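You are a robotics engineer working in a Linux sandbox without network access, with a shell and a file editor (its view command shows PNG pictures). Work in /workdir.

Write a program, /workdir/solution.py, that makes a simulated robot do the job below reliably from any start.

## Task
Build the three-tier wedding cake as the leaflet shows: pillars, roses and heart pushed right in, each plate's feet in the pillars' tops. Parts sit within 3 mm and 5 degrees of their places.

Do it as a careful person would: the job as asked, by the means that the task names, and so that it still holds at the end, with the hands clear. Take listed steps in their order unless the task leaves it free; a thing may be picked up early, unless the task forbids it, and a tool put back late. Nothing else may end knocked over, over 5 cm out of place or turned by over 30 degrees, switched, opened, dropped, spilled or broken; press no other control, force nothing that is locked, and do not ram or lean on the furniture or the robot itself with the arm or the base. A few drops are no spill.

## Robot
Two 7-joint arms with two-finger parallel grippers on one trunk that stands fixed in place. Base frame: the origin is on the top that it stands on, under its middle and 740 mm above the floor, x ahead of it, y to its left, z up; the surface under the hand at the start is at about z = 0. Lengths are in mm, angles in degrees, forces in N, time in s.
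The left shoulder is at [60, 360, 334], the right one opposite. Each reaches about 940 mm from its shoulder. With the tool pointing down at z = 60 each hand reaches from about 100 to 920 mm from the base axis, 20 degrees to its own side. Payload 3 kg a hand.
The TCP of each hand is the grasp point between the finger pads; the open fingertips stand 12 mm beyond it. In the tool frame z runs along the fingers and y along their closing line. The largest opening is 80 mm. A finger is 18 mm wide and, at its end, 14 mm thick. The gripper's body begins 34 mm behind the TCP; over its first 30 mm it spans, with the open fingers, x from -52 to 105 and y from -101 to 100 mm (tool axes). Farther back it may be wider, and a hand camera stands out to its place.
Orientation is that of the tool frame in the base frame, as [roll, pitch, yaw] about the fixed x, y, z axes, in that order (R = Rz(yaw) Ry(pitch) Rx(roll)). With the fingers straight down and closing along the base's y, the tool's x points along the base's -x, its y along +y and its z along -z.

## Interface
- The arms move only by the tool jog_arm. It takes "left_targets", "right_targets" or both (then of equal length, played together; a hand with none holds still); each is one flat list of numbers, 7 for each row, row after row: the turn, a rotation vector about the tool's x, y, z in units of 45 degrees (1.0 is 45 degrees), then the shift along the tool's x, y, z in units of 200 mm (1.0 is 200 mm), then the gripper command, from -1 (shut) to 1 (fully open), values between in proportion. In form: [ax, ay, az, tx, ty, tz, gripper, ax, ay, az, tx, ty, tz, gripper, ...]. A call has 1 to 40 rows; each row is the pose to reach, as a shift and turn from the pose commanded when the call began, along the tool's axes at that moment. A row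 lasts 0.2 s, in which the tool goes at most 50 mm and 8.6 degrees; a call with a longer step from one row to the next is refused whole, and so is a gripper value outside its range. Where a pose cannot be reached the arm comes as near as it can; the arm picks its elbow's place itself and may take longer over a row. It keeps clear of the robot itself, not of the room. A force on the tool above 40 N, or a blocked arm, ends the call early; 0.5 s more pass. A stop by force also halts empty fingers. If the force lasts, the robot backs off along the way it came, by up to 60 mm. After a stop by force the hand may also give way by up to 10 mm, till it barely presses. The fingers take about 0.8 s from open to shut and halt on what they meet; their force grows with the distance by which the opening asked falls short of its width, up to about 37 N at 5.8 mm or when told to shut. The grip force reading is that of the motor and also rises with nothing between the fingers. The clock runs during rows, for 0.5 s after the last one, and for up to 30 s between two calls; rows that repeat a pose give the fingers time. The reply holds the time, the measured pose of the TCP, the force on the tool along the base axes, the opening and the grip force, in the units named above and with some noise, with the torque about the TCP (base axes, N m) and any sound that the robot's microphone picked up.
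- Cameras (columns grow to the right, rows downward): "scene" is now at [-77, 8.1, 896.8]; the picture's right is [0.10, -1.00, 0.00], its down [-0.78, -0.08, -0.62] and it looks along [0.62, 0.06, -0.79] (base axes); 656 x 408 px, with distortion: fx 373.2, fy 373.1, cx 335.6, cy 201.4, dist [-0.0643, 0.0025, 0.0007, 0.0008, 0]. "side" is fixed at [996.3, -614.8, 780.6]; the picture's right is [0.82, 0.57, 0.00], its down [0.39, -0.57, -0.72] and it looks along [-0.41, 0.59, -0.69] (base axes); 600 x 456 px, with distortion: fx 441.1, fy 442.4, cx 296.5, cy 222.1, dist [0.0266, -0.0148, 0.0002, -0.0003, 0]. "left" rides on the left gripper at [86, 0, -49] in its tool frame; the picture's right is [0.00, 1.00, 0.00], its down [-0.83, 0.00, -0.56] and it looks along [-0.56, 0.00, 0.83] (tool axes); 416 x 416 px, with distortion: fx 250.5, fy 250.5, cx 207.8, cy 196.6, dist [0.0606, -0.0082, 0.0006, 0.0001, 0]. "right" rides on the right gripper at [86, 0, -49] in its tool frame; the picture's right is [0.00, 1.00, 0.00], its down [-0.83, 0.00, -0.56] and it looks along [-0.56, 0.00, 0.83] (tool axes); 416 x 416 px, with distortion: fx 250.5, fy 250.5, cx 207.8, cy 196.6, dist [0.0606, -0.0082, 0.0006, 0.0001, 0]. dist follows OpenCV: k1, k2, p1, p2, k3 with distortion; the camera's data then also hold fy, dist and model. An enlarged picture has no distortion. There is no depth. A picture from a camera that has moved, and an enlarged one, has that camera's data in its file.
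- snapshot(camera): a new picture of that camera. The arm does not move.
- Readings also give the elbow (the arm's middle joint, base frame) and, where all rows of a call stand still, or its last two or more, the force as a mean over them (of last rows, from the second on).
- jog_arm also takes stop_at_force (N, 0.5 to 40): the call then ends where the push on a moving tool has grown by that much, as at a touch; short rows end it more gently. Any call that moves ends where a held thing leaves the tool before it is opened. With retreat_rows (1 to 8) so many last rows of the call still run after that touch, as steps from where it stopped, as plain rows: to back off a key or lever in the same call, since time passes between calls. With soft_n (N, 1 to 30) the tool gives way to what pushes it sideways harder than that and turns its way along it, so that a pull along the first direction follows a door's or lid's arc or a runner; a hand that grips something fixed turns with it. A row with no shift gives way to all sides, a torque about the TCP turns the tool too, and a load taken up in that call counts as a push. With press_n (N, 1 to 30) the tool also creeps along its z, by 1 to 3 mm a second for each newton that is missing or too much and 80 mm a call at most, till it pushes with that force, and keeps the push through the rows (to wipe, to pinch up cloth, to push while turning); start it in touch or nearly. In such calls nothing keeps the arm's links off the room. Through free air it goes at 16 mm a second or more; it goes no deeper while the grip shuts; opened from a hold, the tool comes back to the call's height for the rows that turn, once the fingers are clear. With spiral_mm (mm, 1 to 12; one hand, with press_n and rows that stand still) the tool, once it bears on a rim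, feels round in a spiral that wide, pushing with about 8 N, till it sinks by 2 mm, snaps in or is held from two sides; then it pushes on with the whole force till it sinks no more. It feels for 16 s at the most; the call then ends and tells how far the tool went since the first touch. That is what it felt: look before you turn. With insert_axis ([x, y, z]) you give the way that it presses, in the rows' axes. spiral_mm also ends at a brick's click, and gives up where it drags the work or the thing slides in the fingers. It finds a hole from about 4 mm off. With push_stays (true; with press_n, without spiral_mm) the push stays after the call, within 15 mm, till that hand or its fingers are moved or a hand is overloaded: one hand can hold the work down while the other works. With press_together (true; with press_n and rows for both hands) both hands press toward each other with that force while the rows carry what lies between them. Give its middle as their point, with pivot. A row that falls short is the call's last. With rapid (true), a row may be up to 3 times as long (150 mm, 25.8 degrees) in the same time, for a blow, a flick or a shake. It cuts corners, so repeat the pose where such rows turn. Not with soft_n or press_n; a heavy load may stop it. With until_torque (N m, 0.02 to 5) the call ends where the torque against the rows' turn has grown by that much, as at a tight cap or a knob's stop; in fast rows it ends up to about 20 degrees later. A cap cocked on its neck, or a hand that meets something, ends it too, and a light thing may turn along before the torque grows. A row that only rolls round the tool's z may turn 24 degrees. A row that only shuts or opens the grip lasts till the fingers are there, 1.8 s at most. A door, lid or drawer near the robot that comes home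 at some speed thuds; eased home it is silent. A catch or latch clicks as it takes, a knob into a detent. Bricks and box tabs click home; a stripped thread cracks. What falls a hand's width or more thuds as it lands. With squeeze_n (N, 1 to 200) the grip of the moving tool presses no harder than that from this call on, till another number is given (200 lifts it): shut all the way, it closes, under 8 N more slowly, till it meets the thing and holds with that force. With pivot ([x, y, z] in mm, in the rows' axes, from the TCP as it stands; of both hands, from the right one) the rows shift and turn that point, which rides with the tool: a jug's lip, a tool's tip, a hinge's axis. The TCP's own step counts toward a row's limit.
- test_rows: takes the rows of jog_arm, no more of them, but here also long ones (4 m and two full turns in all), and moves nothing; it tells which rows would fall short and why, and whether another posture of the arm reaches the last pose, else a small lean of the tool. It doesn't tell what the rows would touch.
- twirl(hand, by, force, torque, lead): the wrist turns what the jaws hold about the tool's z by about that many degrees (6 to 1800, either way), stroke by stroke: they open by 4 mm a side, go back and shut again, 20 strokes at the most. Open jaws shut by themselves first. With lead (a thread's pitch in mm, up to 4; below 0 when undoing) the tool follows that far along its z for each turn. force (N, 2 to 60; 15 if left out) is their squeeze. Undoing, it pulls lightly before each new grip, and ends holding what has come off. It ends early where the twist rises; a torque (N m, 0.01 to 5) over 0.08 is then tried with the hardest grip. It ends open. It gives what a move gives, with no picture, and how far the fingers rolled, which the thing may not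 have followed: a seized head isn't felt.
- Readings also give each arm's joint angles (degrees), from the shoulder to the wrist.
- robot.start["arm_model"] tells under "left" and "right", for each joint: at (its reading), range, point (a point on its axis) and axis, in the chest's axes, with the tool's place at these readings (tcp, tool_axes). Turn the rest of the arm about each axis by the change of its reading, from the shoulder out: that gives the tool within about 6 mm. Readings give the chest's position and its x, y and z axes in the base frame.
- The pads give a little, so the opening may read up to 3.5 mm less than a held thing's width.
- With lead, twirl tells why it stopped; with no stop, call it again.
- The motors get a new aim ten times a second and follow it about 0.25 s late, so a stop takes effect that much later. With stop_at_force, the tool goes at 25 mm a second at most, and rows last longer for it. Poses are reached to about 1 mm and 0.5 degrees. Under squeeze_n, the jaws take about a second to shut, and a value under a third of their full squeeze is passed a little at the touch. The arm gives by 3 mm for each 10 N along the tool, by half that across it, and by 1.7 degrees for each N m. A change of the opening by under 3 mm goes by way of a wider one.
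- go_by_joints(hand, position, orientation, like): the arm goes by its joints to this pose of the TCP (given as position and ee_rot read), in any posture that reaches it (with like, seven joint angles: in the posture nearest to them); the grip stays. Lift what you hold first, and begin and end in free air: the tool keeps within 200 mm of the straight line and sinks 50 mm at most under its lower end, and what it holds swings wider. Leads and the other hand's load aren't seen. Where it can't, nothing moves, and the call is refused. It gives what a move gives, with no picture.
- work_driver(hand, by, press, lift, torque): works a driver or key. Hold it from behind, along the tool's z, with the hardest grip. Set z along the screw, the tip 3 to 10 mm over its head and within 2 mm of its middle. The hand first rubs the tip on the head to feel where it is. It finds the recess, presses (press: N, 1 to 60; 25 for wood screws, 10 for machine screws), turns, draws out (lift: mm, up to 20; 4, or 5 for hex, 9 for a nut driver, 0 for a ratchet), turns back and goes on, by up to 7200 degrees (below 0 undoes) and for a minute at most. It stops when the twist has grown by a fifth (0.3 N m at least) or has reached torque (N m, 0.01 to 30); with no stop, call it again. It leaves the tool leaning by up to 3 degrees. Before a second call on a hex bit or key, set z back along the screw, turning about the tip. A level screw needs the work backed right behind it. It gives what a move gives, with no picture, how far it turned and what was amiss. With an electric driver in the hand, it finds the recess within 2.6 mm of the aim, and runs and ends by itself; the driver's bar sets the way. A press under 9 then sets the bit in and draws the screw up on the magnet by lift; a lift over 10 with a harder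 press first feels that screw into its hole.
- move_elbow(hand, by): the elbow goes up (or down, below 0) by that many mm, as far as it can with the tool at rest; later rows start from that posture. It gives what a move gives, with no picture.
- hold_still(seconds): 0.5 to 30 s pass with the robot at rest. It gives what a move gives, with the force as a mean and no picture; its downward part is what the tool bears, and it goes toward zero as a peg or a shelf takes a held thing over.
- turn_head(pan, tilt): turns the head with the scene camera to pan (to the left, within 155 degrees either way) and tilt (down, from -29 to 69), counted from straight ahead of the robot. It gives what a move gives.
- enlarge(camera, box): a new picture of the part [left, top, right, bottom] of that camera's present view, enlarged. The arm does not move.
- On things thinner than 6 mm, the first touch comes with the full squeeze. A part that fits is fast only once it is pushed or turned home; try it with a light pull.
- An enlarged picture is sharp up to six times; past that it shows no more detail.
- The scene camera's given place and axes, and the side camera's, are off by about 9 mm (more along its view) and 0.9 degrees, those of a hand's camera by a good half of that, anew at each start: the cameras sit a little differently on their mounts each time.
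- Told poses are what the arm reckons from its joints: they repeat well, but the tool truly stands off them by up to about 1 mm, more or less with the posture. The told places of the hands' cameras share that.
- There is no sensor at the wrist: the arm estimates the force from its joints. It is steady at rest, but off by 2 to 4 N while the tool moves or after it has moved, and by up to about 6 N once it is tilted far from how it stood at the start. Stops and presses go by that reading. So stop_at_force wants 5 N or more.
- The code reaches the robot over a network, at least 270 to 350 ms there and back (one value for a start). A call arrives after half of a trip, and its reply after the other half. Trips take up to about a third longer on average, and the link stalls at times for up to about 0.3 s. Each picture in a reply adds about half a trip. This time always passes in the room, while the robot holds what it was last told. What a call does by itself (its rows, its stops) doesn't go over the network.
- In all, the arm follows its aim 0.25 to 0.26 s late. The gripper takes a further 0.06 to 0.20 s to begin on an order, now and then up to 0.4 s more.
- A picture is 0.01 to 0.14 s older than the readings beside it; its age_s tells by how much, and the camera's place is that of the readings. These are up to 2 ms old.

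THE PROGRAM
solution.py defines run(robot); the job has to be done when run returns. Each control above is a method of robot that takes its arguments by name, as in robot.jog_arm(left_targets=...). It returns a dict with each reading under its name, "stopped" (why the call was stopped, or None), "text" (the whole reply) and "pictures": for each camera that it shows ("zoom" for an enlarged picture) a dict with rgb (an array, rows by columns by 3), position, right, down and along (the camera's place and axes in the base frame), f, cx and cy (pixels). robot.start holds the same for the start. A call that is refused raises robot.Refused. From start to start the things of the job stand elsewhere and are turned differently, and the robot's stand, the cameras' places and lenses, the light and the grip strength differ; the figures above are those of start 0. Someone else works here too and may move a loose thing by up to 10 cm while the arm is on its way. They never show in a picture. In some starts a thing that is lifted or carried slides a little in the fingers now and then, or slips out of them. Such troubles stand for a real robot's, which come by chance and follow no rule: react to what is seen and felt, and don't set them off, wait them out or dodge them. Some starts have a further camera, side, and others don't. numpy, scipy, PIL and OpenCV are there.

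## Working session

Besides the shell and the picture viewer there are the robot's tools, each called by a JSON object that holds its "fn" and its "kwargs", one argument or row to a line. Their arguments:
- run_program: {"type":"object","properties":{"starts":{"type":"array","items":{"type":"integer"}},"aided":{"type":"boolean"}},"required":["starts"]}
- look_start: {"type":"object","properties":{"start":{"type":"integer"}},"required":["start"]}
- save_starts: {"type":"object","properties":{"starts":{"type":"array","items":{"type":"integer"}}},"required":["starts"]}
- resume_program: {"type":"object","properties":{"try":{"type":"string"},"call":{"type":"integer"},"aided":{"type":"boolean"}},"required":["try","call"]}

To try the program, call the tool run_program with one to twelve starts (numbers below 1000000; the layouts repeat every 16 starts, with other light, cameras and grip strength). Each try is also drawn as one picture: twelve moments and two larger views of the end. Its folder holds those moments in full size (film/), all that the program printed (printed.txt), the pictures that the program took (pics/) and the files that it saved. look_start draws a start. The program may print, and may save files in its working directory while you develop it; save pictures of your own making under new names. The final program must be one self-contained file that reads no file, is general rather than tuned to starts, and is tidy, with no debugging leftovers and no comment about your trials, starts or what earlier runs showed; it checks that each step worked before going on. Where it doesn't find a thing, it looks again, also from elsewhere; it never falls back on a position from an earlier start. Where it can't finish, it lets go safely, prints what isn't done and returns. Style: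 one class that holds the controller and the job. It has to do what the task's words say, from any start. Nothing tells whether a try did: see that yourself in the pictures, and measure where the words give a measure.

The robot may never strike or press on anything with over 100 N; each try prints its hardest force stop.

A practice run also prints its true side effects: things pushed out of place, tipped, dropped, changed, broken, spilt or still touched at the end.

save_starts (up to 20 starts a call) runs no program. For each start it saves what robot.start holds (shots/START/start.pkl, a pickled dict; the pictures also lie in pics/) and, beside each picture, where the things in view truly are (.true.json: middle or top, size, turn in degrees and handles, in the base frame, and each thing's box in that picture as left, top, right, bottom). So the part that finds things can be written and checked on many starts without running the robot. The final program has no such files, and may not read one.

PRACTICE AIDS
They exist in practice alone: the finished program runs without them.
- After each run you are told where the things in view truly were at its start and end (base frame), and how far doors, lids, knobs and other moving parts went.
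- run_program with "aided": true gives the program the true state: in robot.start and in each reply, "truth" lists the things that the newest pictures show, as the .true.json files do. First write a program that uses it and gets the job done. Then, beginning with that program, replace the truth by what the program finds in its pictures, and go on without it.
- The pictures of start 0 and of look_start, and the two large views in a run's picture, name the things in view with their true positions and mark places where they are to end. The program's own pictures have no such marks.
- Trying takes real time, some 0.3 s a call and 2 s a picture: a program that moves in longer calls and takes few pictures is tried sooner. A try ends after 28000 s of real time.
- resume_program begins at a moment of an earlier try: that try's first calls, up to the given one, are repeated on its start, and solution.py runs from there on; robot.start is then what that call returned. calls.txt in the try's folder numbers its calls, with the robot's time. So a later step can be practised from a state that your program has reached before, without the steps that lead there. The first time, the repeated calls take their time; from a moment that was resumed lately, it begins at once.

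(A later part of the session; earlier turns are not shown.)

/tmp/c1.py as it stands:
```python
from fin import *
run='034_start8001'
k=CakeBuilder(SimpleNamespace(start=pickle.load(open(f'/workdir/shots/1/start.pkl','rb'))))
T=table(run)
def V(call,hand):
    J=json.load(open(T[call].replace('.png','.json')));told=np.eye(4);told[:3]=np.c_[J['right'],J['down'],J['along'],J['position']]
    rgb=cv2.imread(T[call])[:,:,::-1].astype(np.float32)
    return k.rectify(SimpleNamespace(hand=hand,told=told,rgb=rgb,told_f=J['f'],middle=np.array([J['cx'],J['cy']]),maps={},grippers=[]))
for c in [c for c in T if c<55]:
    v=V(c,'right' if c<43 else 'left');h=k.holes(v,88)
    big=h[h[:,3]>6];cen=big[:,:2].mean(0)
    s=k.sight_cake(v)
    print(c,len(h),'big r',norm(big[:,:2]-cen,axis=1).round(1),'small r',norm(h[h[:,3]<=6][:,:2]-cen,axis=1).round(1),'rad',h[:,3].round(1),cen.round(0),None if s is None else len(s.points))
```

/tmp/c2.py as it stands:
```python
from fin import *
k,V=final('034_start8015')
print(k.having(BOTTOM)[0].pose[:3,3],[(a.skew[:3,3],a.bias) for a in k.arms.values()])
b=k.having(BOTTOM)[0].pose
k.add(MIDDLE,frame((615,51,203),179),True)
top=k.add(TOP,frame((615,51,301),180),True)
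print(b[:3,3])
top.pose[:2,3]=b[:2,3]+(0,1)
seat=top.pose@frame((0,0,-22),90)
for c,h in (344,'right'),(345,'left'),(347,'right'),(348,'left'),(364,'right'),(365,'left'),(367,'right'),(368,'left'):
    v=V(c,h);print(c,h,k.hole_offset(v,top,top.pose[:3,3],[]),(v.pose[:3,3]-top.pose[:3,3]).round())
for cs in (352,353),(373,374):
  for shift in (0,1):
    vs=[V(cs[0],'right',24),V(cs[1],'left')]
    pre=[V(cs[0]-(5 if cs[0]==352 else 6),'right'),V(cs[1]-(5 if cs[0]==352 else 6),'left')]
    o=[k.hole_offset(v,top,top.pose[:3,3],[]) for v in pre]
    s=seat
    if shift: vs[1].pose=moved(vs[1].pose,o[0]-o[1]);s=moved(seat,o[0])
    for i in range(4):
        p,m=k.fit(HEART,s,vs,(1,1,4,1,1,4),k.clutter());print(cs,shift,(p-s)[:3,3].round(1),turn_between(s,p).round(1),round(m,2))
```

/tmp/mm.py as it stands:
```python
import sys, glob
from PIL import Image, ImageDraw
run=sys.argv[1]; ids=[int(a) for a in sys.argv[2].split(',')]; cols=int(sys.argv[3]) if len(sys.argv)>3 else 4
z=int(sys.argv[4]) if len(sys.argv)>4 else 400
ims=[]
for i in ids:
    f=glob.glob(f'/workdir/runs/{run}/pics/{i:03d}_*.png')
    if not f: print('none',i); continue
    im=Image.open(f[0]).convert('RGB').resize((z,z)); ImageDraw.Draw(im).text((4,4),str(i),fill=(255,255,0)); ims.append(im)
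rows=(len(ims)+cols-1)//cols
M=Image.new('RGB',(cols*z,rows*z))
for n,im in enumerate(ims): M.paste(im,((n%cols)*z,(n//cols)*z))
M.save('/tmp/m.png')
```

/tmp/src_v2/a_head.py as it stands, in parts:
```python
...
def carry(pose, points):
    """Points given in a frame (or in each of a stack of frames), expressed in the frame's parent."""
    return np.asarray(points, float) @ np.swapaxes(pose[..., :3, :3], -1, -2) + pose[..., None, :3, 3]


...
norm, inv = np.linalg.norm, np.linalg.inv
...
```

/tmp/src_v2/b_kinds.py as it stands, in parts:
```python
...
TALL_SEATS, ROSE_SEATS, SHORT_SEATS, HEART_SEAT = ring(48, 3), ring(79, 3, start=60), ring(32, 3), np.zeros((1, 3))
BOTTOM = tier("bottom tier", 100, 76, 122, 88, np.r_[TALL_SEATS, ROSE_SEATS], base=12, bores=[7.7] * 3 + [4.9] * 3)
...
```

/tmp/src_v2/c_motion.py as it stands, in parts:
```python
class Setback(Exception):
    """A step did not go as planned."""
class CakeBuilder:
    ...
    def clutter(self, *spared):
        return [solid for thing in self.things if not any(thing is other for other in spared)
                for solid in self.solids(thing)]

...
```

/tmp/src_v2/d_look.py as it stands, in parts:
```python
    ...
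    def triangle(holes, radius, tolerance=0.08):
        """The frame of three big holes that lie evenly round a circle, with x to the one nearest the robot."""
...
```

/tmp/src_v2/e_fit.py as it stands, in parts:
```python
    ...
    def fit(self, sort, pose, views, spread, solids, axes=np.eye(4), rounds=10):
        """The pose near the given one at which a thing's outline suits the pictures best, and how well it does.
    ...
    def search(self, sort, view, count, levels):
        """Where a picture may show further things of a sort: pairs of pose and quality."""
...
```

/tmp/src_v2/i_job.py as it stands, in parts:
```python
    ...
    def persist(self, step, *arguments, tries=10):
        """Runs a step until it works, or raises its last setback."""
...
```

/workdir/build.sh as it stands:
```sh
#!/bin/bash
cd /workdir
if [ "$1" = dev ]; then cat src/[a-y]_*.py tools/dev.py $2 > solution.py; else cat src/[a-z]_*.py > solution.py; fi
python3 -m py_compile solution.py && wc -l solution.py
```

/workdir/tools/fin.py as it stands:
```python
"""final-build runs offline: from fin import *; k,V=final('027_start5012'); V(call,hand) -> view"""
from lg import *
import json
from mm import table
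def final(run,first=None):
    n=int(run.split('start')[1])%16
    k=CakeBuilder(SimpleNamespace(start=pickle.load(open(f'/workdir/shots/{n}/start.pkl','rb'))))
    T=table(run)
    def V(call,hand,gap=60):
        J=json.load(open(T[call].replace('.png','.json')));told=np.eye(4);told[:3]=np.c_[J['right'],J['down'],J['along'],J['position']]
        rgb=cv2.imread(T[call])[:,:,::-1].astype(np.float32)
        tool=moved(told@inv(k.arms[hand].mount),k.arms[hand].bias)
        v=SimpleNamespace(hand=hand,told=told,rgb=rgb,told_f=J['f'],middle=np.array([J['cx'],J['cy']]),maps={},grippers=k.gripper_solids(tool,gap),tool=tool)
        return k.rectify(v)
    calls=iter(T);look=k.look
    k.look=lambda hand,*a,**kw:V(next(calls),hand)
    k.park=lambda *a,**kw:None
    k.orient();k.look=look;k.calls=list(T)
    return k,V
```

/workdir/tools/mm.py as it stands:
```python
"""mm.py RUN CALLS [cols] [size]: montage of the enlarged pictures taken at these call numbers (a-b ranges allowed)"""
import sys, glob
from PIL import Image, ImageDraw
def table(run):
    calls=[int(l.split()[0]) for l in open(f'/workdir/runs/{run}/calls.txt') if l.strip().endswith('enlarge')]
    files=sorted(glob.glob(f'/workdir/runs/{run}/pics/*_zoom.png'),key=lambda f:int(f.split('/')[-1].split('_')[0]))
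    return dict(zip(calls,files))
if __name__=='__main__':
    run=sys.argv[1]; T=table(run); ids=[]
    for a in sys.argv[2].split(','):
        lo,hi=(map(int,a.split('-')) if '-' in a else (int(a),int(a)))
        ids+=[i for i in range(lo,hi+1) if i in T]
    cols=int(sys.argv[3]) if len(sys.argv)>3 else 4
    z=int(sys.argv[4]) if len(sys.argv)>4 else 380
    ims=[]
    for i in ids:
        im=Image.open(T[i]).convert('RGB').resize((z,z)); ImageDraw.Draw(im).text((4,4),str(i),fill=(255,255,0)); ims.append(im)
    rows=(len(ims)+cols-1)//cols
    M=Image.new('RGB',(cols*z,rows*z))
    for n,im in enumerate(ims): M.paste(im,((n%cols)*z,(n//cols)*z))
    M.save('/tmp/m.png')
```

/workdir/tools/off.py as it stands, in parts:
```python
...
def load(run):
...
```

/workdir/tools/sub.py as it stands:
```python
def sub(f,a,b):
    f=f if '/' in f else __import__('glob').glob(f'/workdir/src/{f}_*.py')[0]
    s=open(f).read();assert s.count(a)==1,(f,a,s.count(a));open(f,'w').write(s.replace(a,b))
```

```bash
cd /workdir && sed -i "s/'right'/'XX'/g; s/'left'/'right'/g; s/'XX'/'left'/g" /tmp/c2.py && PYTHONPATH=$PYTHONPATH:tools python3 /tmp/c2.py
```

```text
[615.34  50.5   88.  ] [(array([-5.45, -2.97,  6.81]), array([ 0.39,  0.19, -0.02])), (array([-1.52, -2.2 , -1.41]), array([-0.39, -0.19, -1.45]))]
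[615.34  50.5   88.  ]
344 left [0.39 0.2  0.  ] [ -5.  84. 129.]
345 right [-1.06  0.31  0.  ] [-363.  -97.  137.]
347 left [0.52 0.09 0.  ] [ -5.  84. 112.]
348 right [-0.86  0.32  0.  ] [-363.  -97.  137.]
364 left [0.21 0.17 0.  ] [-85.  -6. 132.]
365 right [ 0.15 -1.07  0.  ] [   0. -291.  155.]
367 left [ 0.   -0.15  0.  ] [-84.  -6. 116.]
368 right [ 0.11 -0.93  0.  ] [   0. -291.  155.]
(352, 353) 0 [ 4.4  1.5 -1.2] [ 2.3 -0.1  0.2] 0.51
(352, 353) 0 [ 4.1  0.9 -1.4] [ 2.1 -1.   0. ] 0.55
(352, 353) 0 [ 1.4  0.5 -0.2] [ 0.2 -0.3  0.8] 0.62
(352, 353) 0 [ 4.1  1.4 -1.2] [ 2.1 -0.1 -0. ] 0.54
(352, 353) 1 [ 1.1  0.2 -0.1] [ 0.3 -0.2  0.8] 0.65
(352, 353) 1 [ 1.4  0.  -0.1] [ 0.5 -0.2  0.7] 0.66
(352, 353) 1 [ 1.1  0.2 -0.1] [ 0.3 -0.1  0.8] 0.66
(352, 353) 1 [ 1.  -0.1 -0.2] [ 0.2 -0.5  0.7] 0.66
(373, 374) 0 [ 0.5 -0.4  0.1] [ 0.1 -0.2  0.2] 0.82
(373, 374) 0 [ 0.5 -0.4  0.1] [ 0.1 -0.3  0.2] 0.83
(373, 374) 0 [ 0.5 -0.3  0.1] [ 0.2 -0.2  0.2] 0.82
(373, 374) 0 [ 0.5 -0.4  0. ] [ 0.1 -0.3  0.2] 0.83
(373, 374) 1 [ 0.4 -0.1  0.2] [ 0.1 -0.1  0.2] 0.83
(373, 374) 1 [ 0.4 -0.1  0.2] [ 0.1 -0.1  0.2] 0.83
(373, 374) 1 [ 0.4 -0.1  0.2] [ 0.1 -0.1  0.2] 0.83
(373, 374) 1 [ 0.4 -0.1  0.2] [ 0.1 -0.1  0.2] 0.83
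```

```bash
cd /workdir && sed -n '55,150p' runs/034_start8008/calls.txt | tr '\n' ';'; PYTHONPATH=$PYTHONPATH:tools python3 tools/mm.py 034_start8008 56-150 7 220
```

```text
55 105.2 s enlarge;56 109.1 s jog_arm;57 109.4 s enlarge;58 114.1 s jog_arm;59 114.4 s enlarge;60 119.9 s jog_arm;61 121.7 s go_by_joints;62 122.9 s jog_arm;63 123.2 s enlarge;64 127.1 s jog_arm;65 128.4 s jog_arm;66 128.7 s enlarge;67 150.2 s jog_arm;68 152.1 s go_by_joints;69 156.7 s jog_arm;70 158.3 s jog_arm;71 159.5 s jog_arm;72 161.5 s jog_arm;73 165.7 s jog_arm;74 167.8 s jog_arm;75 171.1 s jog_arm;76 172.7 s jog_arm;77 173.9 s jog_arm;78 176.2 s jog_arm;79 180.4 s jog_arm;80 182.4 s jog_arm;81 188.9 s jog_arm;82 190.7 s go_by_joints;83 192.3 s jog_arm;84 193.5 s jog_arm;85 195.6 s jog_arm;86 199.8 s jog_arm;87 201.8 s jog_arm;88 210.2 s jog_arm;89 211.7 s go_by_joints;90 218.2 s jog_arm;91 219.4 s jog_arm;92 219.8 s enlarge;93 223.7 s jog_arm;94 225.0 s jog_arm;95 225.3 s enlarge;96 234.9 s jog_arm;97 237.0 s go_by_joints;98 238.2 s jog_arm;99 238.5 s enlarge;100 240.2 s jog_arm;101 240.6 s enlarge;102 242.1 s jog_arm;103 244.3 s jog_arm;104 246.8 s jog_arm;105 249.4 s jog_arm;106 250.7 s hold_still;107 252.3 s jog_arm;108 253.6 s jog_arm;109 262.1 s jog_arm;110 263.6 s go_by_joints;111 268.2 s jog_arm;112 269.4 s jog_arm;113 269.8 s enlarge;114 270.9 s enlarge;115 275.9 s jog_arm;116 282.4 s jog_arm;117 282.7 s enlarge;118 286.1 s jog_arm;119 287.3 s jog_arm;120 287.6 s enlarge;121 296.8 s jog_arm;122 298.0 s jog_arm;123 298.3 s enlarge;124 300.0 s jog_arm;125 300.4 s enlarge;126 301.9 s jog_arm;127 304.1 s jog_arm;128 306.8 s jog_arm;129 309.7 s jog_arm;130 315.4 s jog_arm;131 318.3 s jog_arm;132 319.5 s jog_arm;133 319.8 s enlarge;134 320.3 s enlarge;135 322.6 s jog_arm;136 322.9 s enlarge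;137 323.4 s enlarge;138 328.0 s jog_arm;139 329.6 s jog_arm;140 331.5 s jog_arm;141 331.8 s enlarge;142 332.2 s enlarge;143 338.6 s jog_arm;144 339.9 s jog_arm;145 340.2 s enlarge;146 341.9 s jog_arm;147 342.2 s enlarge;148 343.8 s jog_arm;149 345.8 s jog_arm;150 348.2 s jog_arm;
```

View /tmp/m.png

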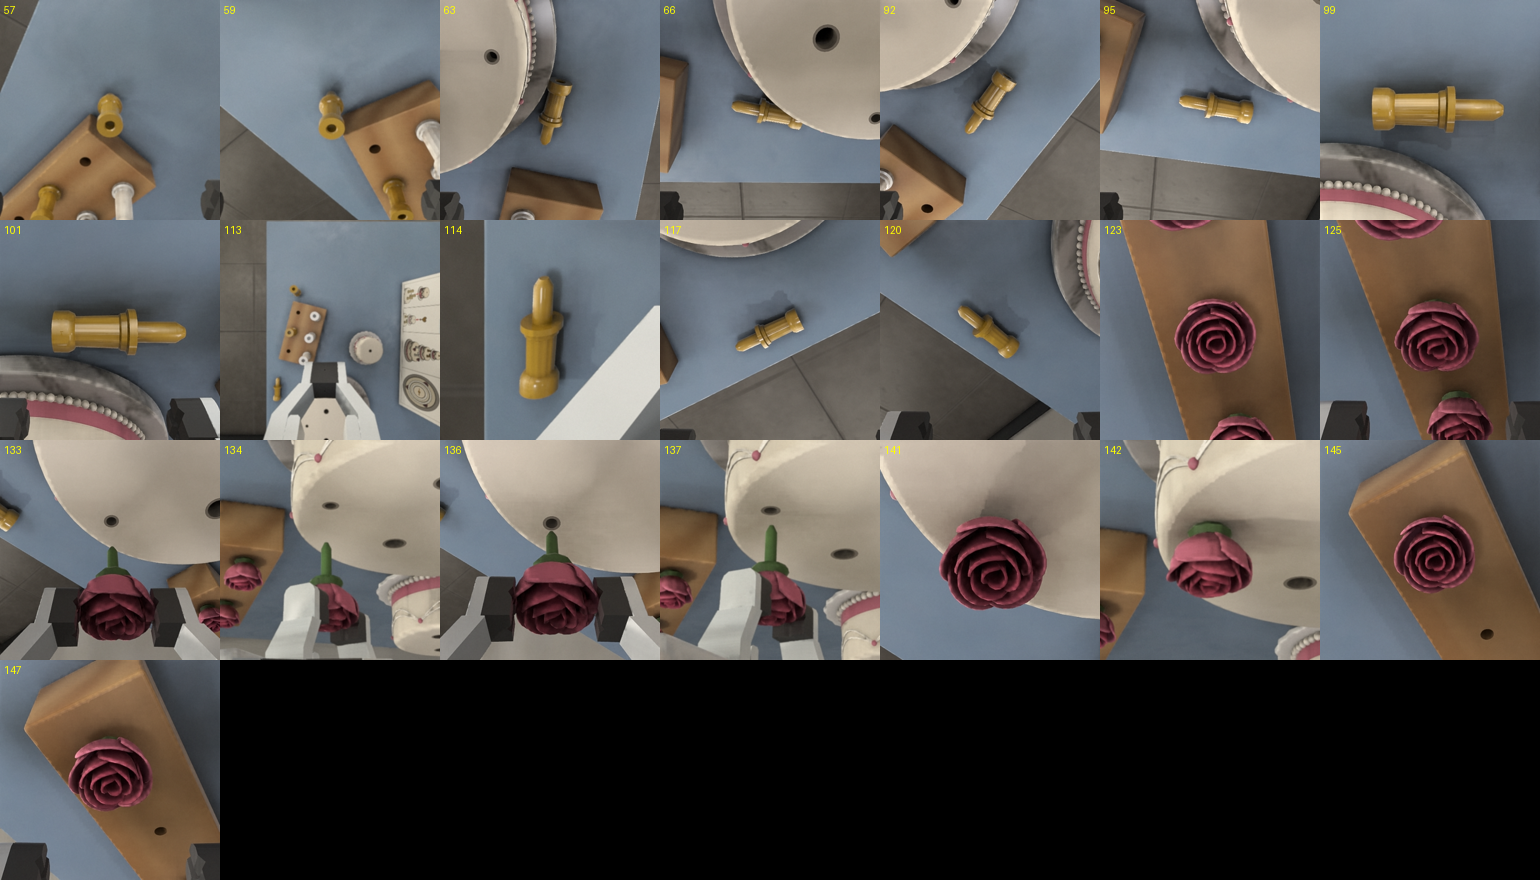

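```bash
cd /workdir && for f in runs/0{15,16,17,18,19,20,21,22,23,24,25,26,28,29}_*/trace.txt; do python3 - $f <<'E'
import sys,re
f=sys.argv[1];L=open(f).read().split('\n')
for i,l in enumerate(L):
    m=re.search(r'TAKE (\w+) (.*?) \[.*?\] t([\d.]+) y\S+ (.*?) slope ([\d.]+)',l)
    if m and float(m[3])>45:
        out='ok'
        for x in L[i+1:]:
            if 'TAKE' in x or 'ADD' in x:break
            if 'SETBACK' in x or ('STOP' in x and 'force' not in x.split('STOP')[1][:60].lower()):out=x[:40]+' .. '+x[-110:];break
        print(f.split('/')[1],m[1],m[2],m[4],m[5],out)
E
done
```

```text
016_start0 right tall pillar None 15.02 ok
016_start0 right tall pillar (62, 8, 17.5) 30.27 ok
019_start14 right tall pillar None 1.57 ok
019_start14 right tall pillar (62, 3.6, 17.5) 29.30 698/1039 #244 SETBACK there is no room t .. 698/1039 #244 SETBACK there is no room to take the tall pillar this way
019_start14 right tall pillar (62, 8, 17.5) 29.18 730/1088 #259 SETBACK the cake's holes w .. 730/1088 #259 SETBACK the cake's holes were not seen
019_start14 right tall pillar (62, 8, 17.5) 28.95 798/1190 #294 SETBACK the cake's holes w .. 798/1190 #294 SETBACK the cake's holes were not seen
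021_start104 left short pillar None 5.32 ok
021_start104 left short pillar (75, 3.6, 17.5) 15.81 ok
021_start110 right short pillar (90, 8, 17.5) 23.57 ok
021_start110 right tall pillar None 2.73 ok
021_start110 right tall pillar (62, 8, 17.5) 29.25 ok
021_start110 right tall pillar None 17.08 ok
021_start110 right tall pillar (np.int64(-42), 8, 17.5) 49.91 509/648 #250 SETBACK there is no room to .. 509/648 #250 SETBACK there is no room to take the tall pillar this way
021_start110 right tall pillar (np.int64(-52), 8, 17.5) 41.36 ok
021_start114 right tall pillar (np.int64(-90), 3.6, 17.5) 1.00 ok
021_start114 right tall pillar (np.int64(-42), 8, 17.5) 50.49 ok
021_start122 right tall pillar None 20.05 379/525 #190   . jog r 13 [ 605.  -246.9 .. 0 STOP stopped in row 7 (right hand): the held thing left the tool; the commanded pose is now the measured one
021_start122 right tall pillar None 35.01 ok
021_start122 right tall pillar (62, 3.6, 17.5) 28.63 484/666 #235 SETBACK there is no room to .. 484/666 #235 SETBACK there is no room to take the tall pillar this way
021_start122 right tall pillar (62, 8, 17.5) 28.38 ok
023_start212 right tall pillar None 10.03 324/516 #173   . jog r 27 [ 755.2 -289.1 .. 0 STOP stopped in row 4 (right hand): the held thing left the tool; the commanded pose is now the measured one
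023_start212 right tall pillar None 13.07 ok
023_start212 right tall pillar (62, 8, 17.5) 30.51 ok
024_start212 right tall pillar None 10.03 329/27 #11   . jog r 22 [ 757.7 -285.9   ..  STOP stopped in row 12 (right hand): the held thing left the tool; the commanded pose is now the measured one
024_start212 right tall pillar None 15.10 ok
024_start212 right tall pillar None 15.15 ok
024_start212 right tall pillar None 15.13 ok
024_start212 right tall pillar None 15.11 ok
024_start212 right tall pillar None 15.15 ok
024_start212 right tall pillar None 15.16 ok
026_start304 right tall pillar None 5.06 ok
026_start304 right tall pillar (np.int64(-62), 3.6, 17.5) 28.52 ok
026_start314 right tall pillar None 20.06 ok
026_start314 right tall pillar (62, 8, 17.5) 29.34 ok
026_start318 right short pillar (90, 8, 17.5) 24.01 ok
026_start318 right tall pillar None 1.80 ok
026_start318 right tall pillar (62, 8, 17.5) 29.90 ok
026_start318 right short pillar (75, 3.6, 17.5) 17.55 ok
026_start318 right short pillar (75, 3.6, 17.5) 16.88 ok
026_start319 right short pillar (75, 3.6, 17.5) 14.86 ok
028_start1008 right tall pillar None 5.07 ok
028_start1008 right tall pillar (62, 8, 17.5) 30.48 422/734 #223 SETBACK the tall pillar doe .. 422/734 #223 SETBACK the tall pillar does not sit in its place
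028_start5012 right tall pillar None 10.04 ok
028_start5012 right tall pillar (62, 3.6, 17.5) 29.75 421/724 #210 SETBACK there is no room to .. 421/724 #210 SETBACK there is no room to take the tall pillar this way
028_start5012 right tall pillar (62, 8, 17.5) 28.88 464/817 #233 SETBACK the tall pillar doe .. 464/817 #233 SETBACK the tall pillar does not sit in its place
```

```bash
cd /workdir && cat > /tmp/e.py <<'E'
from sub import sub
sub('d','''        """The bottom tier's pose by its holes, and those that a picture shows with their pixels; None if too few."""
        holes = self.holes(view, BOTTOM.top)
        pose = self.triangle(holes, norm(TALL_SEATS[0]))
        if pose is None:
            return None
        gaps = norm(carry(pose, BOTTOM.sockets)[:, None] - holes[:, :3], axis=2)
        seen = gaps.min(1) < 5
''','''        """The bottom tier's pose by its holes, and those that a picture shows with their pixels; None if too few.

        A camera that is not yet calibrated may show the pattern a good deal too large or too small.
        """
        holes = self.holes(view, BOTTOM.top)
        pose = self.triangle(holes, norm(TALL_SEATS[0]), tolerance=0.18)
        if pose is None:
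            return None
        patterns = carry(pose, np.linspace(0.8, 1.2, 21)[:, None, None] * BOTTOM.sockets)
        gaps = min(norm(patterns[:, :, None] - holes[:, :3], axis=3), key=lambda gaps: gaps.min(1).clip(0, 4).sum())
        seen = gaps.min(1) < 4
''')
sub('g','''        pose, mark = self.fit(sort, seat, views, (1, 1, 4, 1, 1, 0 if sort.round else 4), self.clutter())
''','''        spread = np.array([1, 1, 4, 1, 1, 0 if sort.round else 4])
        pose, mark = max((self.fit(sort, seat, views, spread * share, self.clutter()) for share in (0.3, 1)),
                         key=lambda fit: fit[1])
''')
sub('c','''raise Setback(f"the {hand} hand was stopped on its way")''','''raise Setback(f"the {hand} hand did not get across: {self.stopped}")''')
sub('i','self.persist(self.orient, tries=3)','self.persist(self.orient, tries=5)')
E
PYTHONPATH=$PYTHONPATH:tools python3 /tmp/e.py; ./build.sh; cat tools/off.py | head -20; ls shots; PYTHONPATH=$PYTHONPATH:tools python3 /tmp/c1.py | awk '{print $1,$NF}' | tr '\n' ';'
```

```text
1775 solution.py
"""offline access to logged views"""
import sys,pickle,glob,numpy as np,cv2,time
from types import SimpleNamespace
sys.path.insert(0,'/workdir/tools')
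from mont import mont
np.set_printoptions(suppress=True,linewidth=200,precision=2)
src=''.join(open(f).read() for f in sorted(glob.glob('/workdir/src/[a-y]_*.py')))
exec(src)
CakeBuilder.note=lambda s,*a:None
def load(run):
    L=pickle.load(open(f'/workdir/runs/{run}/log.pkl','rb'));n=int(run.split('start')[1])%16
    k=CakeBuilder(SimpleNamespace(start=pickle.load(open(f'/workdir/shots/{n}/start.pkl','rb'))))
    for h in HANDS:vars(k.arms[h]).update(vars(L['arms'][h]))
    for v in L['views']:v.rgb=v.rgb.astype(np.float32);v.maps={}
    for v in L['views']:
        if not hasattr(v,'grippers'):v.grippers=k.gripper_solids(moved(v.tool,k.arms[v.hand].bias*(v.tag in('survey','leaf','cal'))),80)
    if hasattr(L['arms']['left'],'tint'):
      for h in HANDS:
        c=np.concatenate([k.sample(v.rgb,k.project(v,np.r_[ring(25,24,88),ring(65,24,88,7)]+[615,k.unproject(v,np.array([[208,208.]]),88)[0,1],0])) for v in L['views'] if v.hand==h and v.tag=='cal'])
        k.arms[h].icing=np.log(c[c.max(1)<=min(245,np.median(c.max(1)))]+4).mean(0)
0
1
10
11
12
13
14
15
2
3
4
5
6
7
8
9
2 6;8 6;10 6;12 6;14 6;16 6;18 5;20 6;22 6;24 6;26 6;28 6;30 5;33 6;35 6;37 6;39 6;41 6;45 6;47 6;49 6;51 6;53 6;
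```

{"fn": "save_starts", "kwargs": {
  "starts": [9000,9001,9002,9003,9004,9005,9006,9007,9008,9009,9010,9011,9012,9013,9014,9015,9016,9017,9018,9019]
}}

```text
shots/9000: start.pkl, pics/000_scene.true.json, pics/000_right.true.json, pics/000_left.true.json, pics/000_side.true.json
shots/9001: start.pkl, pics/000_scene.true.json, pics/000_right.true.json, pics/000_left.true.json, pics/000_side.true.json
shots/9002: start.pkl, pics/000_scene.true.json, pics/000_right.true.json, pics/000_left.true.json, pics/000_side.true.json
shots/9003: start.pkl, pics/000_scene.true.json, pics/000_right.true.json, pics/000_left.true.json, pics/000_side.true.json
shots/9004: start.pkl, pics/000_scene.true.json, pics/000_right.true.json, pics/000_left.true.json, pics/000_side.true.json
shots/9005: start.pkl, pics/000_scene.true.json, pics/000_right.true.json, pics/000_left.true.json, pics/000_side.true.json
shots/9006: start.pkl, pics/000_scene.true.json, pics/000_right.true.json, pics/000_left.true.json, pics/000_side.true.json
shots/9007: start.pkl, pics/000_scene.true.json, pics/000_right.true.json, pics/000_left.true.json, pics/000_side.true.json
shots/9008: start.pkl, pics/000_scene.true.json, pics/000_right.true.json, pics/000_left.true.json, pics/000_side.true.json
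shots/9009: start.pkl, pics/000_scene.true.json, pics/000_right.true.json, pics/000_left.true.json, pics/000_side.true.json
shots/9010: start.pkl, pics/000_scene.true.json, pics/000_right.true.json, pics/000_left.true.json, pics/000_side.true.json
shots/9011: start.pkl, pics/000_scene.true.json, pics/000_right.true.json, pics/000_left.true.json, pics/000_side.true.json
shots/9012: start.pkl, pics/000_scene.true.json, pics/000_right.true.json, pics/000_left.true.json, pics/000_side.true.json
shots/9013: start.pkl, pics/000_scene.true.json, pics/000_right.true.json, pics/000_left.true.json, pics/000_side.true.json
shots/9014: start.pkl, pics/000_scene.true.json, pics/000_right.true.json, pics/000_left.true.json, pics/000_side.true.json
shots/9015: start.pkl, pics/000_scene.true.json, pics/000_right.true.json, pics/000_left.true.json, pics/000_side.true.json
shots/9016: start.pkl, pics/000_scene.true.json, pics/000_right.true.json, pics/000_left.true.json, pics/000_side.true.json
shots/9017: start.pkl, pics/000_scene.true.json, pics/000_right.true.json, pics/000_left.true.json, pics/000_side.true.json
shots/9018: start.pkl, pics/000_scene.true.json, pics/000_right.true.json, pics/000_left.true.json, pics/000_side.true.json
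shots/9019: start.pkl, pics/000_scene.true.json, pics/000_right.true.json, pics/000_left.true.json, pics/000_side.true.json
```

{"fn": "save_starts", "kwargs": {
  "starts": [9020,9021,9022,9023,9024,9025,9026,9027,9028,9029,9030,9031,9032,9033,9034,9035,9036,9037,9038,9039]
}}

```text
shots/9020: start.pkl, pics/000_scene.true.json, pics/000_right.true.json, pics/000_left.true.json, pics/000_side.true.json
shots/9021: start.pkl, pics/000_scene.true.json, pics/000_right.true.json, pics/000_left.true.json, pics/000_side.true.json
shots/9022: start.pkl, pics/000_scene.true.json, pics/000_right.true.json, pics/000_left.true.json, pics/000_side.true.json
shots/9023: start.pkl, pics/000_scene.true.json, pics/000_right.true.json, pics/000_left.true.json, pics/000_side.true.json
shots/9024: start.pkl, pics/000_scene.true.json, pics/000_right.true.json, pics/000_left.true.json, pics/000_side.true.json
shots/9025: start.pkl, pics/000_scene.true.json, pics/000_right.true.json, pics/000_left.true.json, pics/000_side.true.json
shots/9026: start.pkl, pics/000_scene.true.json, pics/000_right.true.json, pics/000_left.true.json, pics/000_side.true.json
shots/9027: start.pkl, pics/000_scene.true.json, pics/000_right.true.json, pics/000_left.true.json, pics/000_side.true.json
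shots/9028: start.pkl, pics/000_scene.true.json, pics/000_right.true.json, pics/000_left.true.json, pics/000_side.true.json
shots/9029: start.pkl, pics/000_scene.true.json, pics/000_right.true.json, pics/000_left.true.json, pics/000_side.true.json
shots/9030: start.pkl, pics/000_scene.true.json, pics/000_right.true.json, pics/000_left.true.json, pics/000_side.true.json
shots/9031: start.pkl, pics/000_scene.true.json, pics/000_right.true.json, pics/000_left.true.json, pics/000_side.true.json
shots/9032: start.pkl, pics/000_scene.true.json, pics/000_right.true.json, pics/000_left.true.json, pics/000_side.true.json
shots/9033: start.pkl, pics/000_scene.true.json, pics/000_right.true.json, pics/000_left.true.json, pics/000_side.true.json
shots/9034: start.pkl, pics/000_scene.true.json, pics/000_right.true.json, pics/000_left.true.json, pics/000_side.true.json
shots/9035: start.pkl, pics/000_scene.true.json, pics/000_right.true.json, pics/000_left.true.json, pics/000_side.true.json
shots/9036: start.pkl, pics/000_scene.true.json, pics/000_right.true.json, pics/000_left.true.json, pics/000_side.true.json
shots/9037: start.pkl, pics/000_scene.true.json, pics/000_right.true.json, pics/000_left.true.json, pics/000_side.true.json
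shots/9038: start.pkl, pics/000_scene.true.json, pics/000_right.true.json, pics/000_left.true.json, pics/000_side.true.json
shots/9039: start.pkl, pics/000_scene.true.json, pics/000_right.true.json, pics/000_left.true.json, pics/000_side.true.json
```

{"fn": "save_starts", "kwargs": {
  "starts": [9040,9041,9042,9043,9044,9045,9046,9047,9048,9049,9050,9051,9052,9053,9054,9055,9056,9057,9058,9059]
}}

```text
shots/9040: start.pkl, pics/000_scene.true.json, pics/000_right.true.json, pics/000_left.true.json, pics/000_side.true.json
shots/9041: start.pkl, pics/000_scene.true.json, pics/000_right.true.json, pics/000_left.true.json, pics/000_side.true.json
shots/9042: start.pkl, pics/000_scene.true.json, pics/000_right.true.json, pics/000_left.true.json, pics/000_side.true.json
shots/9043: start.pkl, pics/000_scene.true.json, pics/000_right.true.json, pics/000_left.true.json, pics/000_side.true.json
shots/9044: start.pkl, pics/000_scene.true.json, pics/000_right.true.json, pics/000_left.true.json, pics/000_side.true.json
shots/9045: start.pkl, pics/000_scene.true.json, pics/000_right.true.json, pics/000_left.true.json, pics/000_side.true.json
shots/9046: start.pkl, pics/000_scene.true.json, pics/000_right.true.json, pics/000_left.true.json, pics/000_side.true.json
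shots/9047: start.pkl, pics/000_scene.true.json, pics/000_right.true.json, pics/000_left.true.json, pics/000_side.true.json
shots/9048: start.pkl, pics/000_scene.true.json, pics/000_right.true.json, pics/000_left.true.json, pics/000_side.true.json
shots/9049: start.pkl, pics/000_scene.true.json, pics/000_right.true.json, pics/000_left.true.json, pics/000_side.true.json
shots/9050: start.pkl, pics/000_scene.true.json, pics/000_right.true.json, pics/000_left.true.json, pics/000_side.true.json
shots/9051: start.pkl, pics/000_scene.true.json, pics/000_right.true.json, pics/000_left.true.json, pics/000_side.true.json
shots/9052: start.pkl, pics/000_scene.true.json, pics/000_right.true.json, pics/000_left.true.json, pics/000_side.true.json
shots/9053: start.pkl, pics/000_scene.true.json, pics/000_right.true.json, pics/000_left.true.json, pics/000_side.true.json
shots/9054: start.pkl, pics/000_scene.true.json, pics/000_right.true.json, pics/000_left.true.json, pics/000_side.true.json
shots/9055: start.pkl, pics/000_scene.true.json, pics/000_right.true.json, pics/000_left.true.json, pics/000_side.true.json
shots/9056: start.pkl, pics/000_scene.true.json, pics/000_right.true.json, pics/000_left.true.json, pics/000_side.true.json
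shots/9057: start.pkl, pics/000_scene.true.json, pics/000_right.true.json, pics/000_left.true.json, pics/000_side.true.json
shots/9058: start.pkl, pics/000_scene.true.json, pics/000_right.true.json, pics/000_left.true.json, pics/000_side.true.json
shots/9059: start.pkl, pics/000_scene.true.json, pics/000_right.true.json, pics/000_left.true.json, pics/000_side.true.json
```

{"fn": "save_starts", "kwargs": {
  "starts": [9060,9061,9062,9063,9064,9065,9066,9067,9068,9069,9070,9071,9072,9073,9074,9075,9076,9077,9078,9079]
}}

```text
shots/9060: start.pkl, pics/000_scene.true.json, pics/000_right.true.json, pics/000_left.true.json, pics/000_side.true.json
shots/9061: start.pkl, pics/000_scene.true.json, pics/000_right.true.json, pics/000_left.true.json, pics/000_side.true.json
shots/9062: start.pkl, pics/000_scene.true.json, pics/000_right.true.json, pics/000_left.true.json, pics/000_side.true.json
shots/9063: start.pkl, pics/000_scene.true.json, pics/000_right.true.json, pics/000_left.true.json, pics/000_side.true.json
shots/9064: start.pkl, pics/000_scene.true.json, pics/000_right.true.json, pics/000_left.true.json, pics/000_side.true.json
shots/9065: start.pkl, pics/000_scene.true.json, pics/000_right.true.json, pics/000_left.true.json, pics/000_side.true.json
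shots/9066: start.pkl, pics/000_scene.true.json, pics/000_right.true.json, pics/000_left.true.json, pics/000_side.true.json
shots/9067: start.pkl, pics/000_scene.true.json, pics/000_right.true.json, pics/000_left.true.json, pics/000_side.true.json
shots/9068: start.pkl, pics/000_scene.true.json, pics/000_right.true.json, pics/000_left.true.json, pics/000_side.true.json
shots/9069: start.pkl, pics/000_scene.true.json, pics/000_right.true.json, pics/000_left.true.json, pics/000_side.true.json
shots/9070: start.pkl, pics/000_scene.true.json, pics/000_right.true.json, pics/000_left.true.json, pics/000_side.true.json
shots/9071: start.pkl, pics/000_scene.true.json, pics/000_right.true.json, pics/000_left.true.json, pics/000_side.true.json
shots/9072: start.pkl, pics/000_scene.true.json, pics/000_right.true.json, pics/000_left.true.json, pics/000_side.true.json
shots/9073: start.pkl, pics/000_scene.true.json, pics/000_right.true.json, pics/000_left.true.json, pics/000_side.true.json
shots/9074: start.pkl, pics/000_scene.true.json, pics/000_right.true.json, pics/000_left.true.json, pics/000_side.true.json
shots/9075: start.pkl, pics/000_scene.true.json, pics/000_right.true.json, pics/000_left.true.json, pics/000_side.true.json
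shots/9076: start.pkl, pics/000_scene.true.json, pics/000_right.true.json, pics/000_left.true.json, pics/000_side.true.json
shots/9077: start.pkl, pics/000_scene.true.json, pics/000_right.true.json, pics/000_left.true.json, pics/000_side.true.json
shots/9078: start.pkl, pics/000_scene.true.json, pics/000_right.true.json, pics/000_left.true.json, pics/000_side.true.json
shots/9079: start.pkl, pics/000_scene.true.json, pics/000_right.true.json, pics/000_left.true.json, pics/000_side.true.json
```

```bash
cd /workdir; cat > /tmp/ext.py <<'E'
import pickle,numpy as np,cv2,glob
np.set_printoptions(suppress=True,linewidth=200,precision=2)
rows=[]
for n in list(range(16))+list(range(9000,9080)):
    S=pickle.load(open(f'/workdir/shots/{n}/start.pkl','rb'))
    R=pickle.load(open(f'/workdir/shots/{n%16}/start.pkl','rb'))
    for h in 'left','right':
        p=S['pictures'][h];im=p['rgb'].astype(np.float32)
        lg=np.log(cv2.GaussianBlur(im,(0,0),1)+4)
        br=lg[...,2]-lg[...,0]
        top=lg[:300].reshape(-1,3);b=br[:300].ravel()
        tab=top[b>np.percentile(b,75)]
        g=im[:300].mean(2)
        hp=g-cv2.GaussianBlur(g,(0,0),1.5)
        noise=np.median(np.abs(hp))*1.48
        s1=np.hypot(cv2.Sobel(g,-1,1,0),cv2.Sobel(g,-1,0,1));g2=cv2.GaussianBlur(g,(0,0),2);s2=np.hypot(cv2.Sobel(g2,-1,1,0),cv2.Sobel(g2,-1,0,1))
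        sharp=np.percentile(s1,99.5)/np.percentile(s2,99.5)
        t=np.median(tab,0)
        rows.append((n,h=='right',np.exp(t[1]),t[0]-t[1],t[2]-t[1],np.percentile(g,98),(im.max(2)>250).mean()*100,noise,sharp,p['f'],*np.subtract(S['chest position'],R['chest position'])[:3]))
A=np.array(rows,float);np.save('/tmp/ext.npy',A)
names='n hand tableG r-g b-g p98 sat noise sharp f cx cy cz'.split()
for j in range(2,13):
    o=np.argsort(A[:,j]);f=lambda i:'%d%s:%.2f'%(A[i,0],'LR'[int(A[i,1])],A[i,j])
    print(names[j],'lo',[f(i) for i in o[:4]],'med %.2f'%np.median(A[:,j]),'hi',[f(i) for i in o[-4:]])
E
python3 /tmp/ext.py
```

```text
tableG lo ['9032L:93.30', '8L:93.83', '9038L:96.41', '10L:96.59'] med 136.36 hi ['9063R:186.27', '9079R:189.03', '9009R:190.00', '9065R:207.37']
r-g lo ['9071R:-0.20', '9014R:-0.18', '9014L:-0.18', '9047L:-0.17'] med -0.09 hi ['9063L:-0.01', '9050L:-0.01', '11L:-0.01', '9006R:-0.00']
b-g lo ['9057R:-0.03', '9025R:-0.00', '9057L:0.01', '9025L:0.01'] med 0.08 hi ['7L:0.16', '9047L:0.16', '9071R:0.16', '9039R:0.17']
p98 lo ['10L:140.67', '9038R:145.67', '9058L:154.67', '9066L:156.33'] med 220.33 hi ['9076L:253.33', '9060L:253.67', '9079R:253.67', '9065R:255.00']
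sat lo ['0L:0.00', '0R:0.00', '3L:0.00', '3R:0.00'] med 0.00 hi ['9012L:12.23', '9009R:13.85', '9060L:16.77', '9065R:16.83']
noise lo ['9039L:0.83', '13L:0.84', '15L:0.84', '9015L:0.84'] med 1.54 hi ['9079L:2.67', '9076R:2.93', '9068R:3.20', '9060R:3.28']
sharp lo ['9031L:1.44', '9041L:1.49', '9006L:1.55', '9043L:1.58'] med 2.10 hi ['12R:2.89', '15R:2.93', '9057R:3.02', '9060R:3.31']
f lo ['0L:250.50', '0R:250.50', '1L:250.50', '1R:250.50'] med 250.50 hi ['9078L:250.50', '9078R:250.50', '9079L:250.50', '9079R:250.50']
cx lo ['9004L:-0.30', '9004R:-0.30', '9060R:-0.30', '9060L:-0.30'] med 0.00 hi ['9054R:0.30', '9054L:0.30', '9065R:0.30', '9065L:0.30']
cy lo ['9057R:-0.30', '9057L:-0.30', '9048R:-0.30', '9048L:-0.30'] med 0.00 hi ['9065R:0.30', '9065L:0.30', '9005L:0.40', '9005R:0.40']
cz lo ['9011L:-0.40', '9011R:-0.40', '9015R:-0.30', '9015L:-0.30'] med 0.00 hi ['9034L:0.30', '9034R:0.30', '9064L:0.30', '9064R:0.30']
```

```bash
cd /workdir && python3 - <<'E'
from PIL import Image, ImageDraw
ids=[9065,9060,9009,9012,9079,9032,9038,9058,9031,9041,9057,9071,9047,9068,9076]
z=260
M=Image.new('RGB',(6*z,5*z))
for i,n in enumerate(ids):
    for j,h in enumerate(('left','right')):
        im=Image.open(f'shots/{n}/pics/000_{h}.png').convert('RGB').resize((z,z));ImageDraw.Draw(im).text((4,4),f'{n} {h} L{n%16}',fill=(255,255,0))
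        q=2*i+j;M.paste(im,((q%6)*z,(q//6)*z))
M.save('/tmp/m.png')
E
```

```text
(no output)
```

View /tmp/m.png

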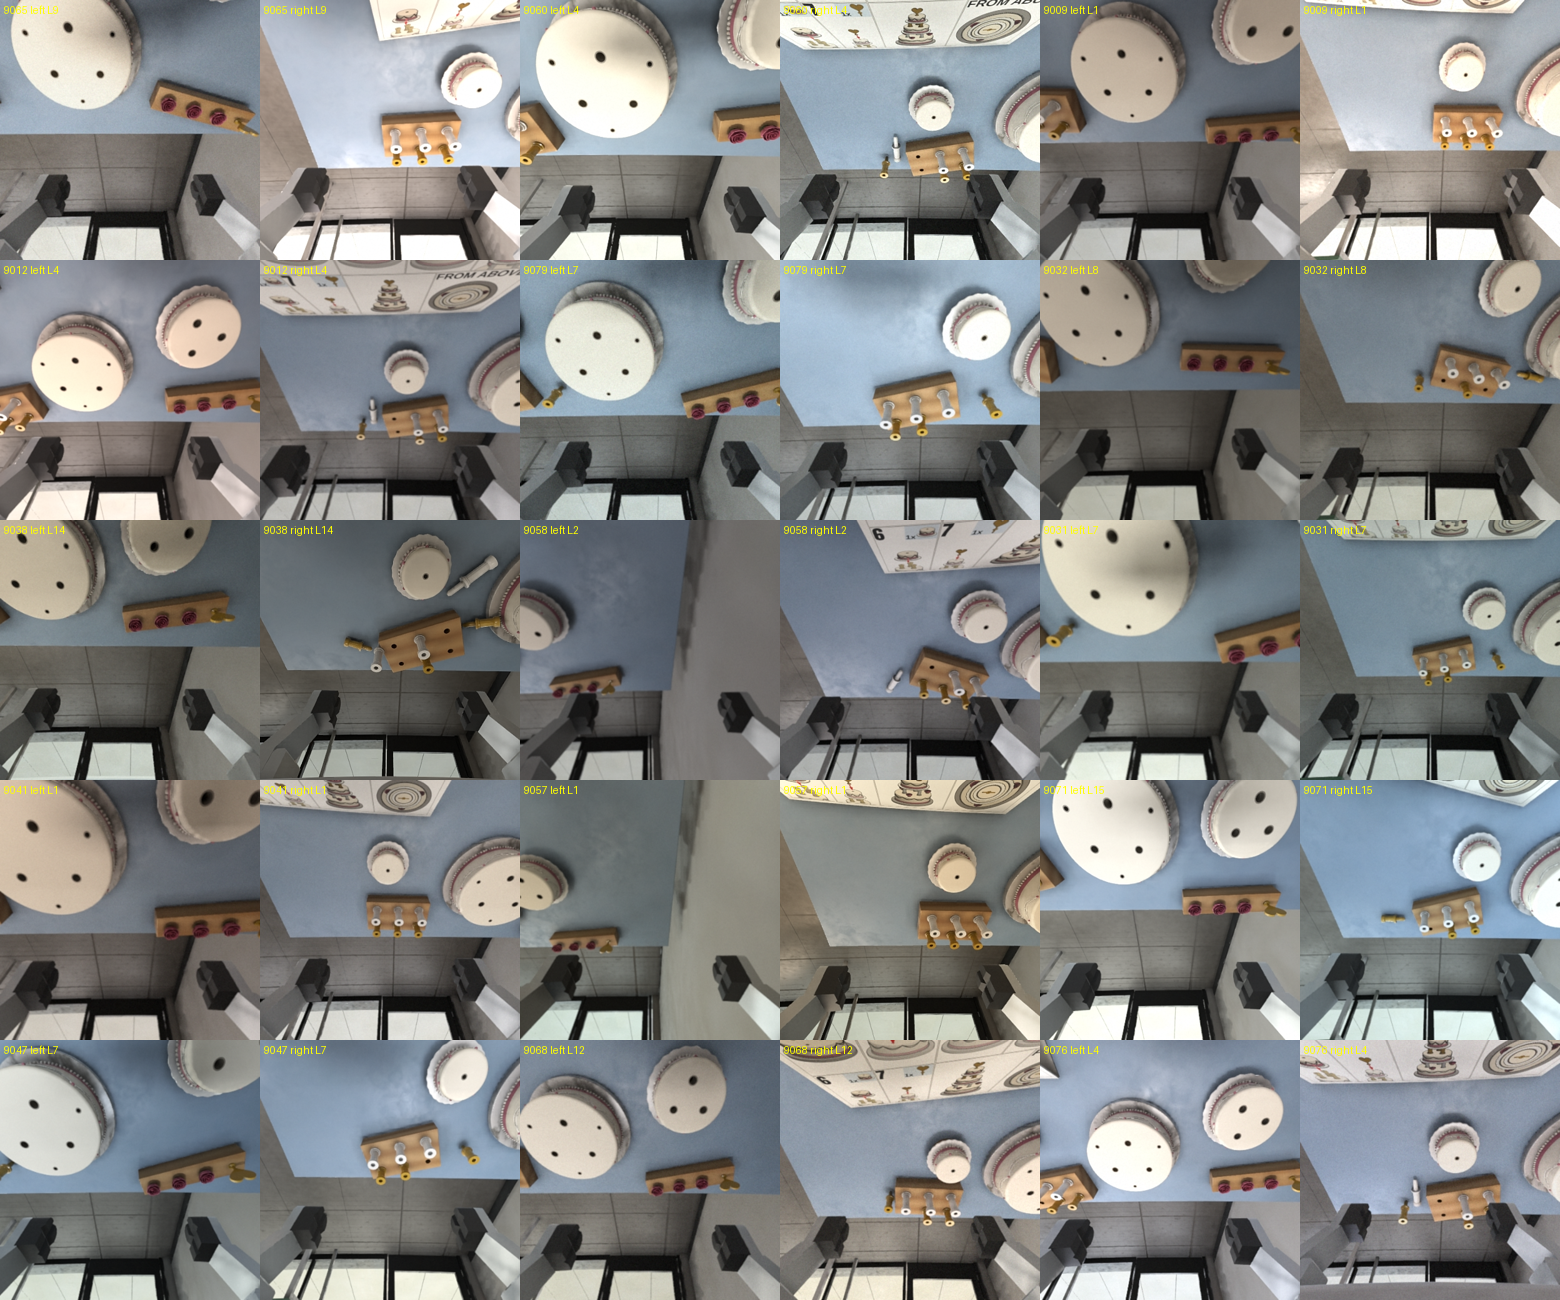

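```bash
cd /workdir && ./build.sh dev
```

```text
1847 solution.py
```

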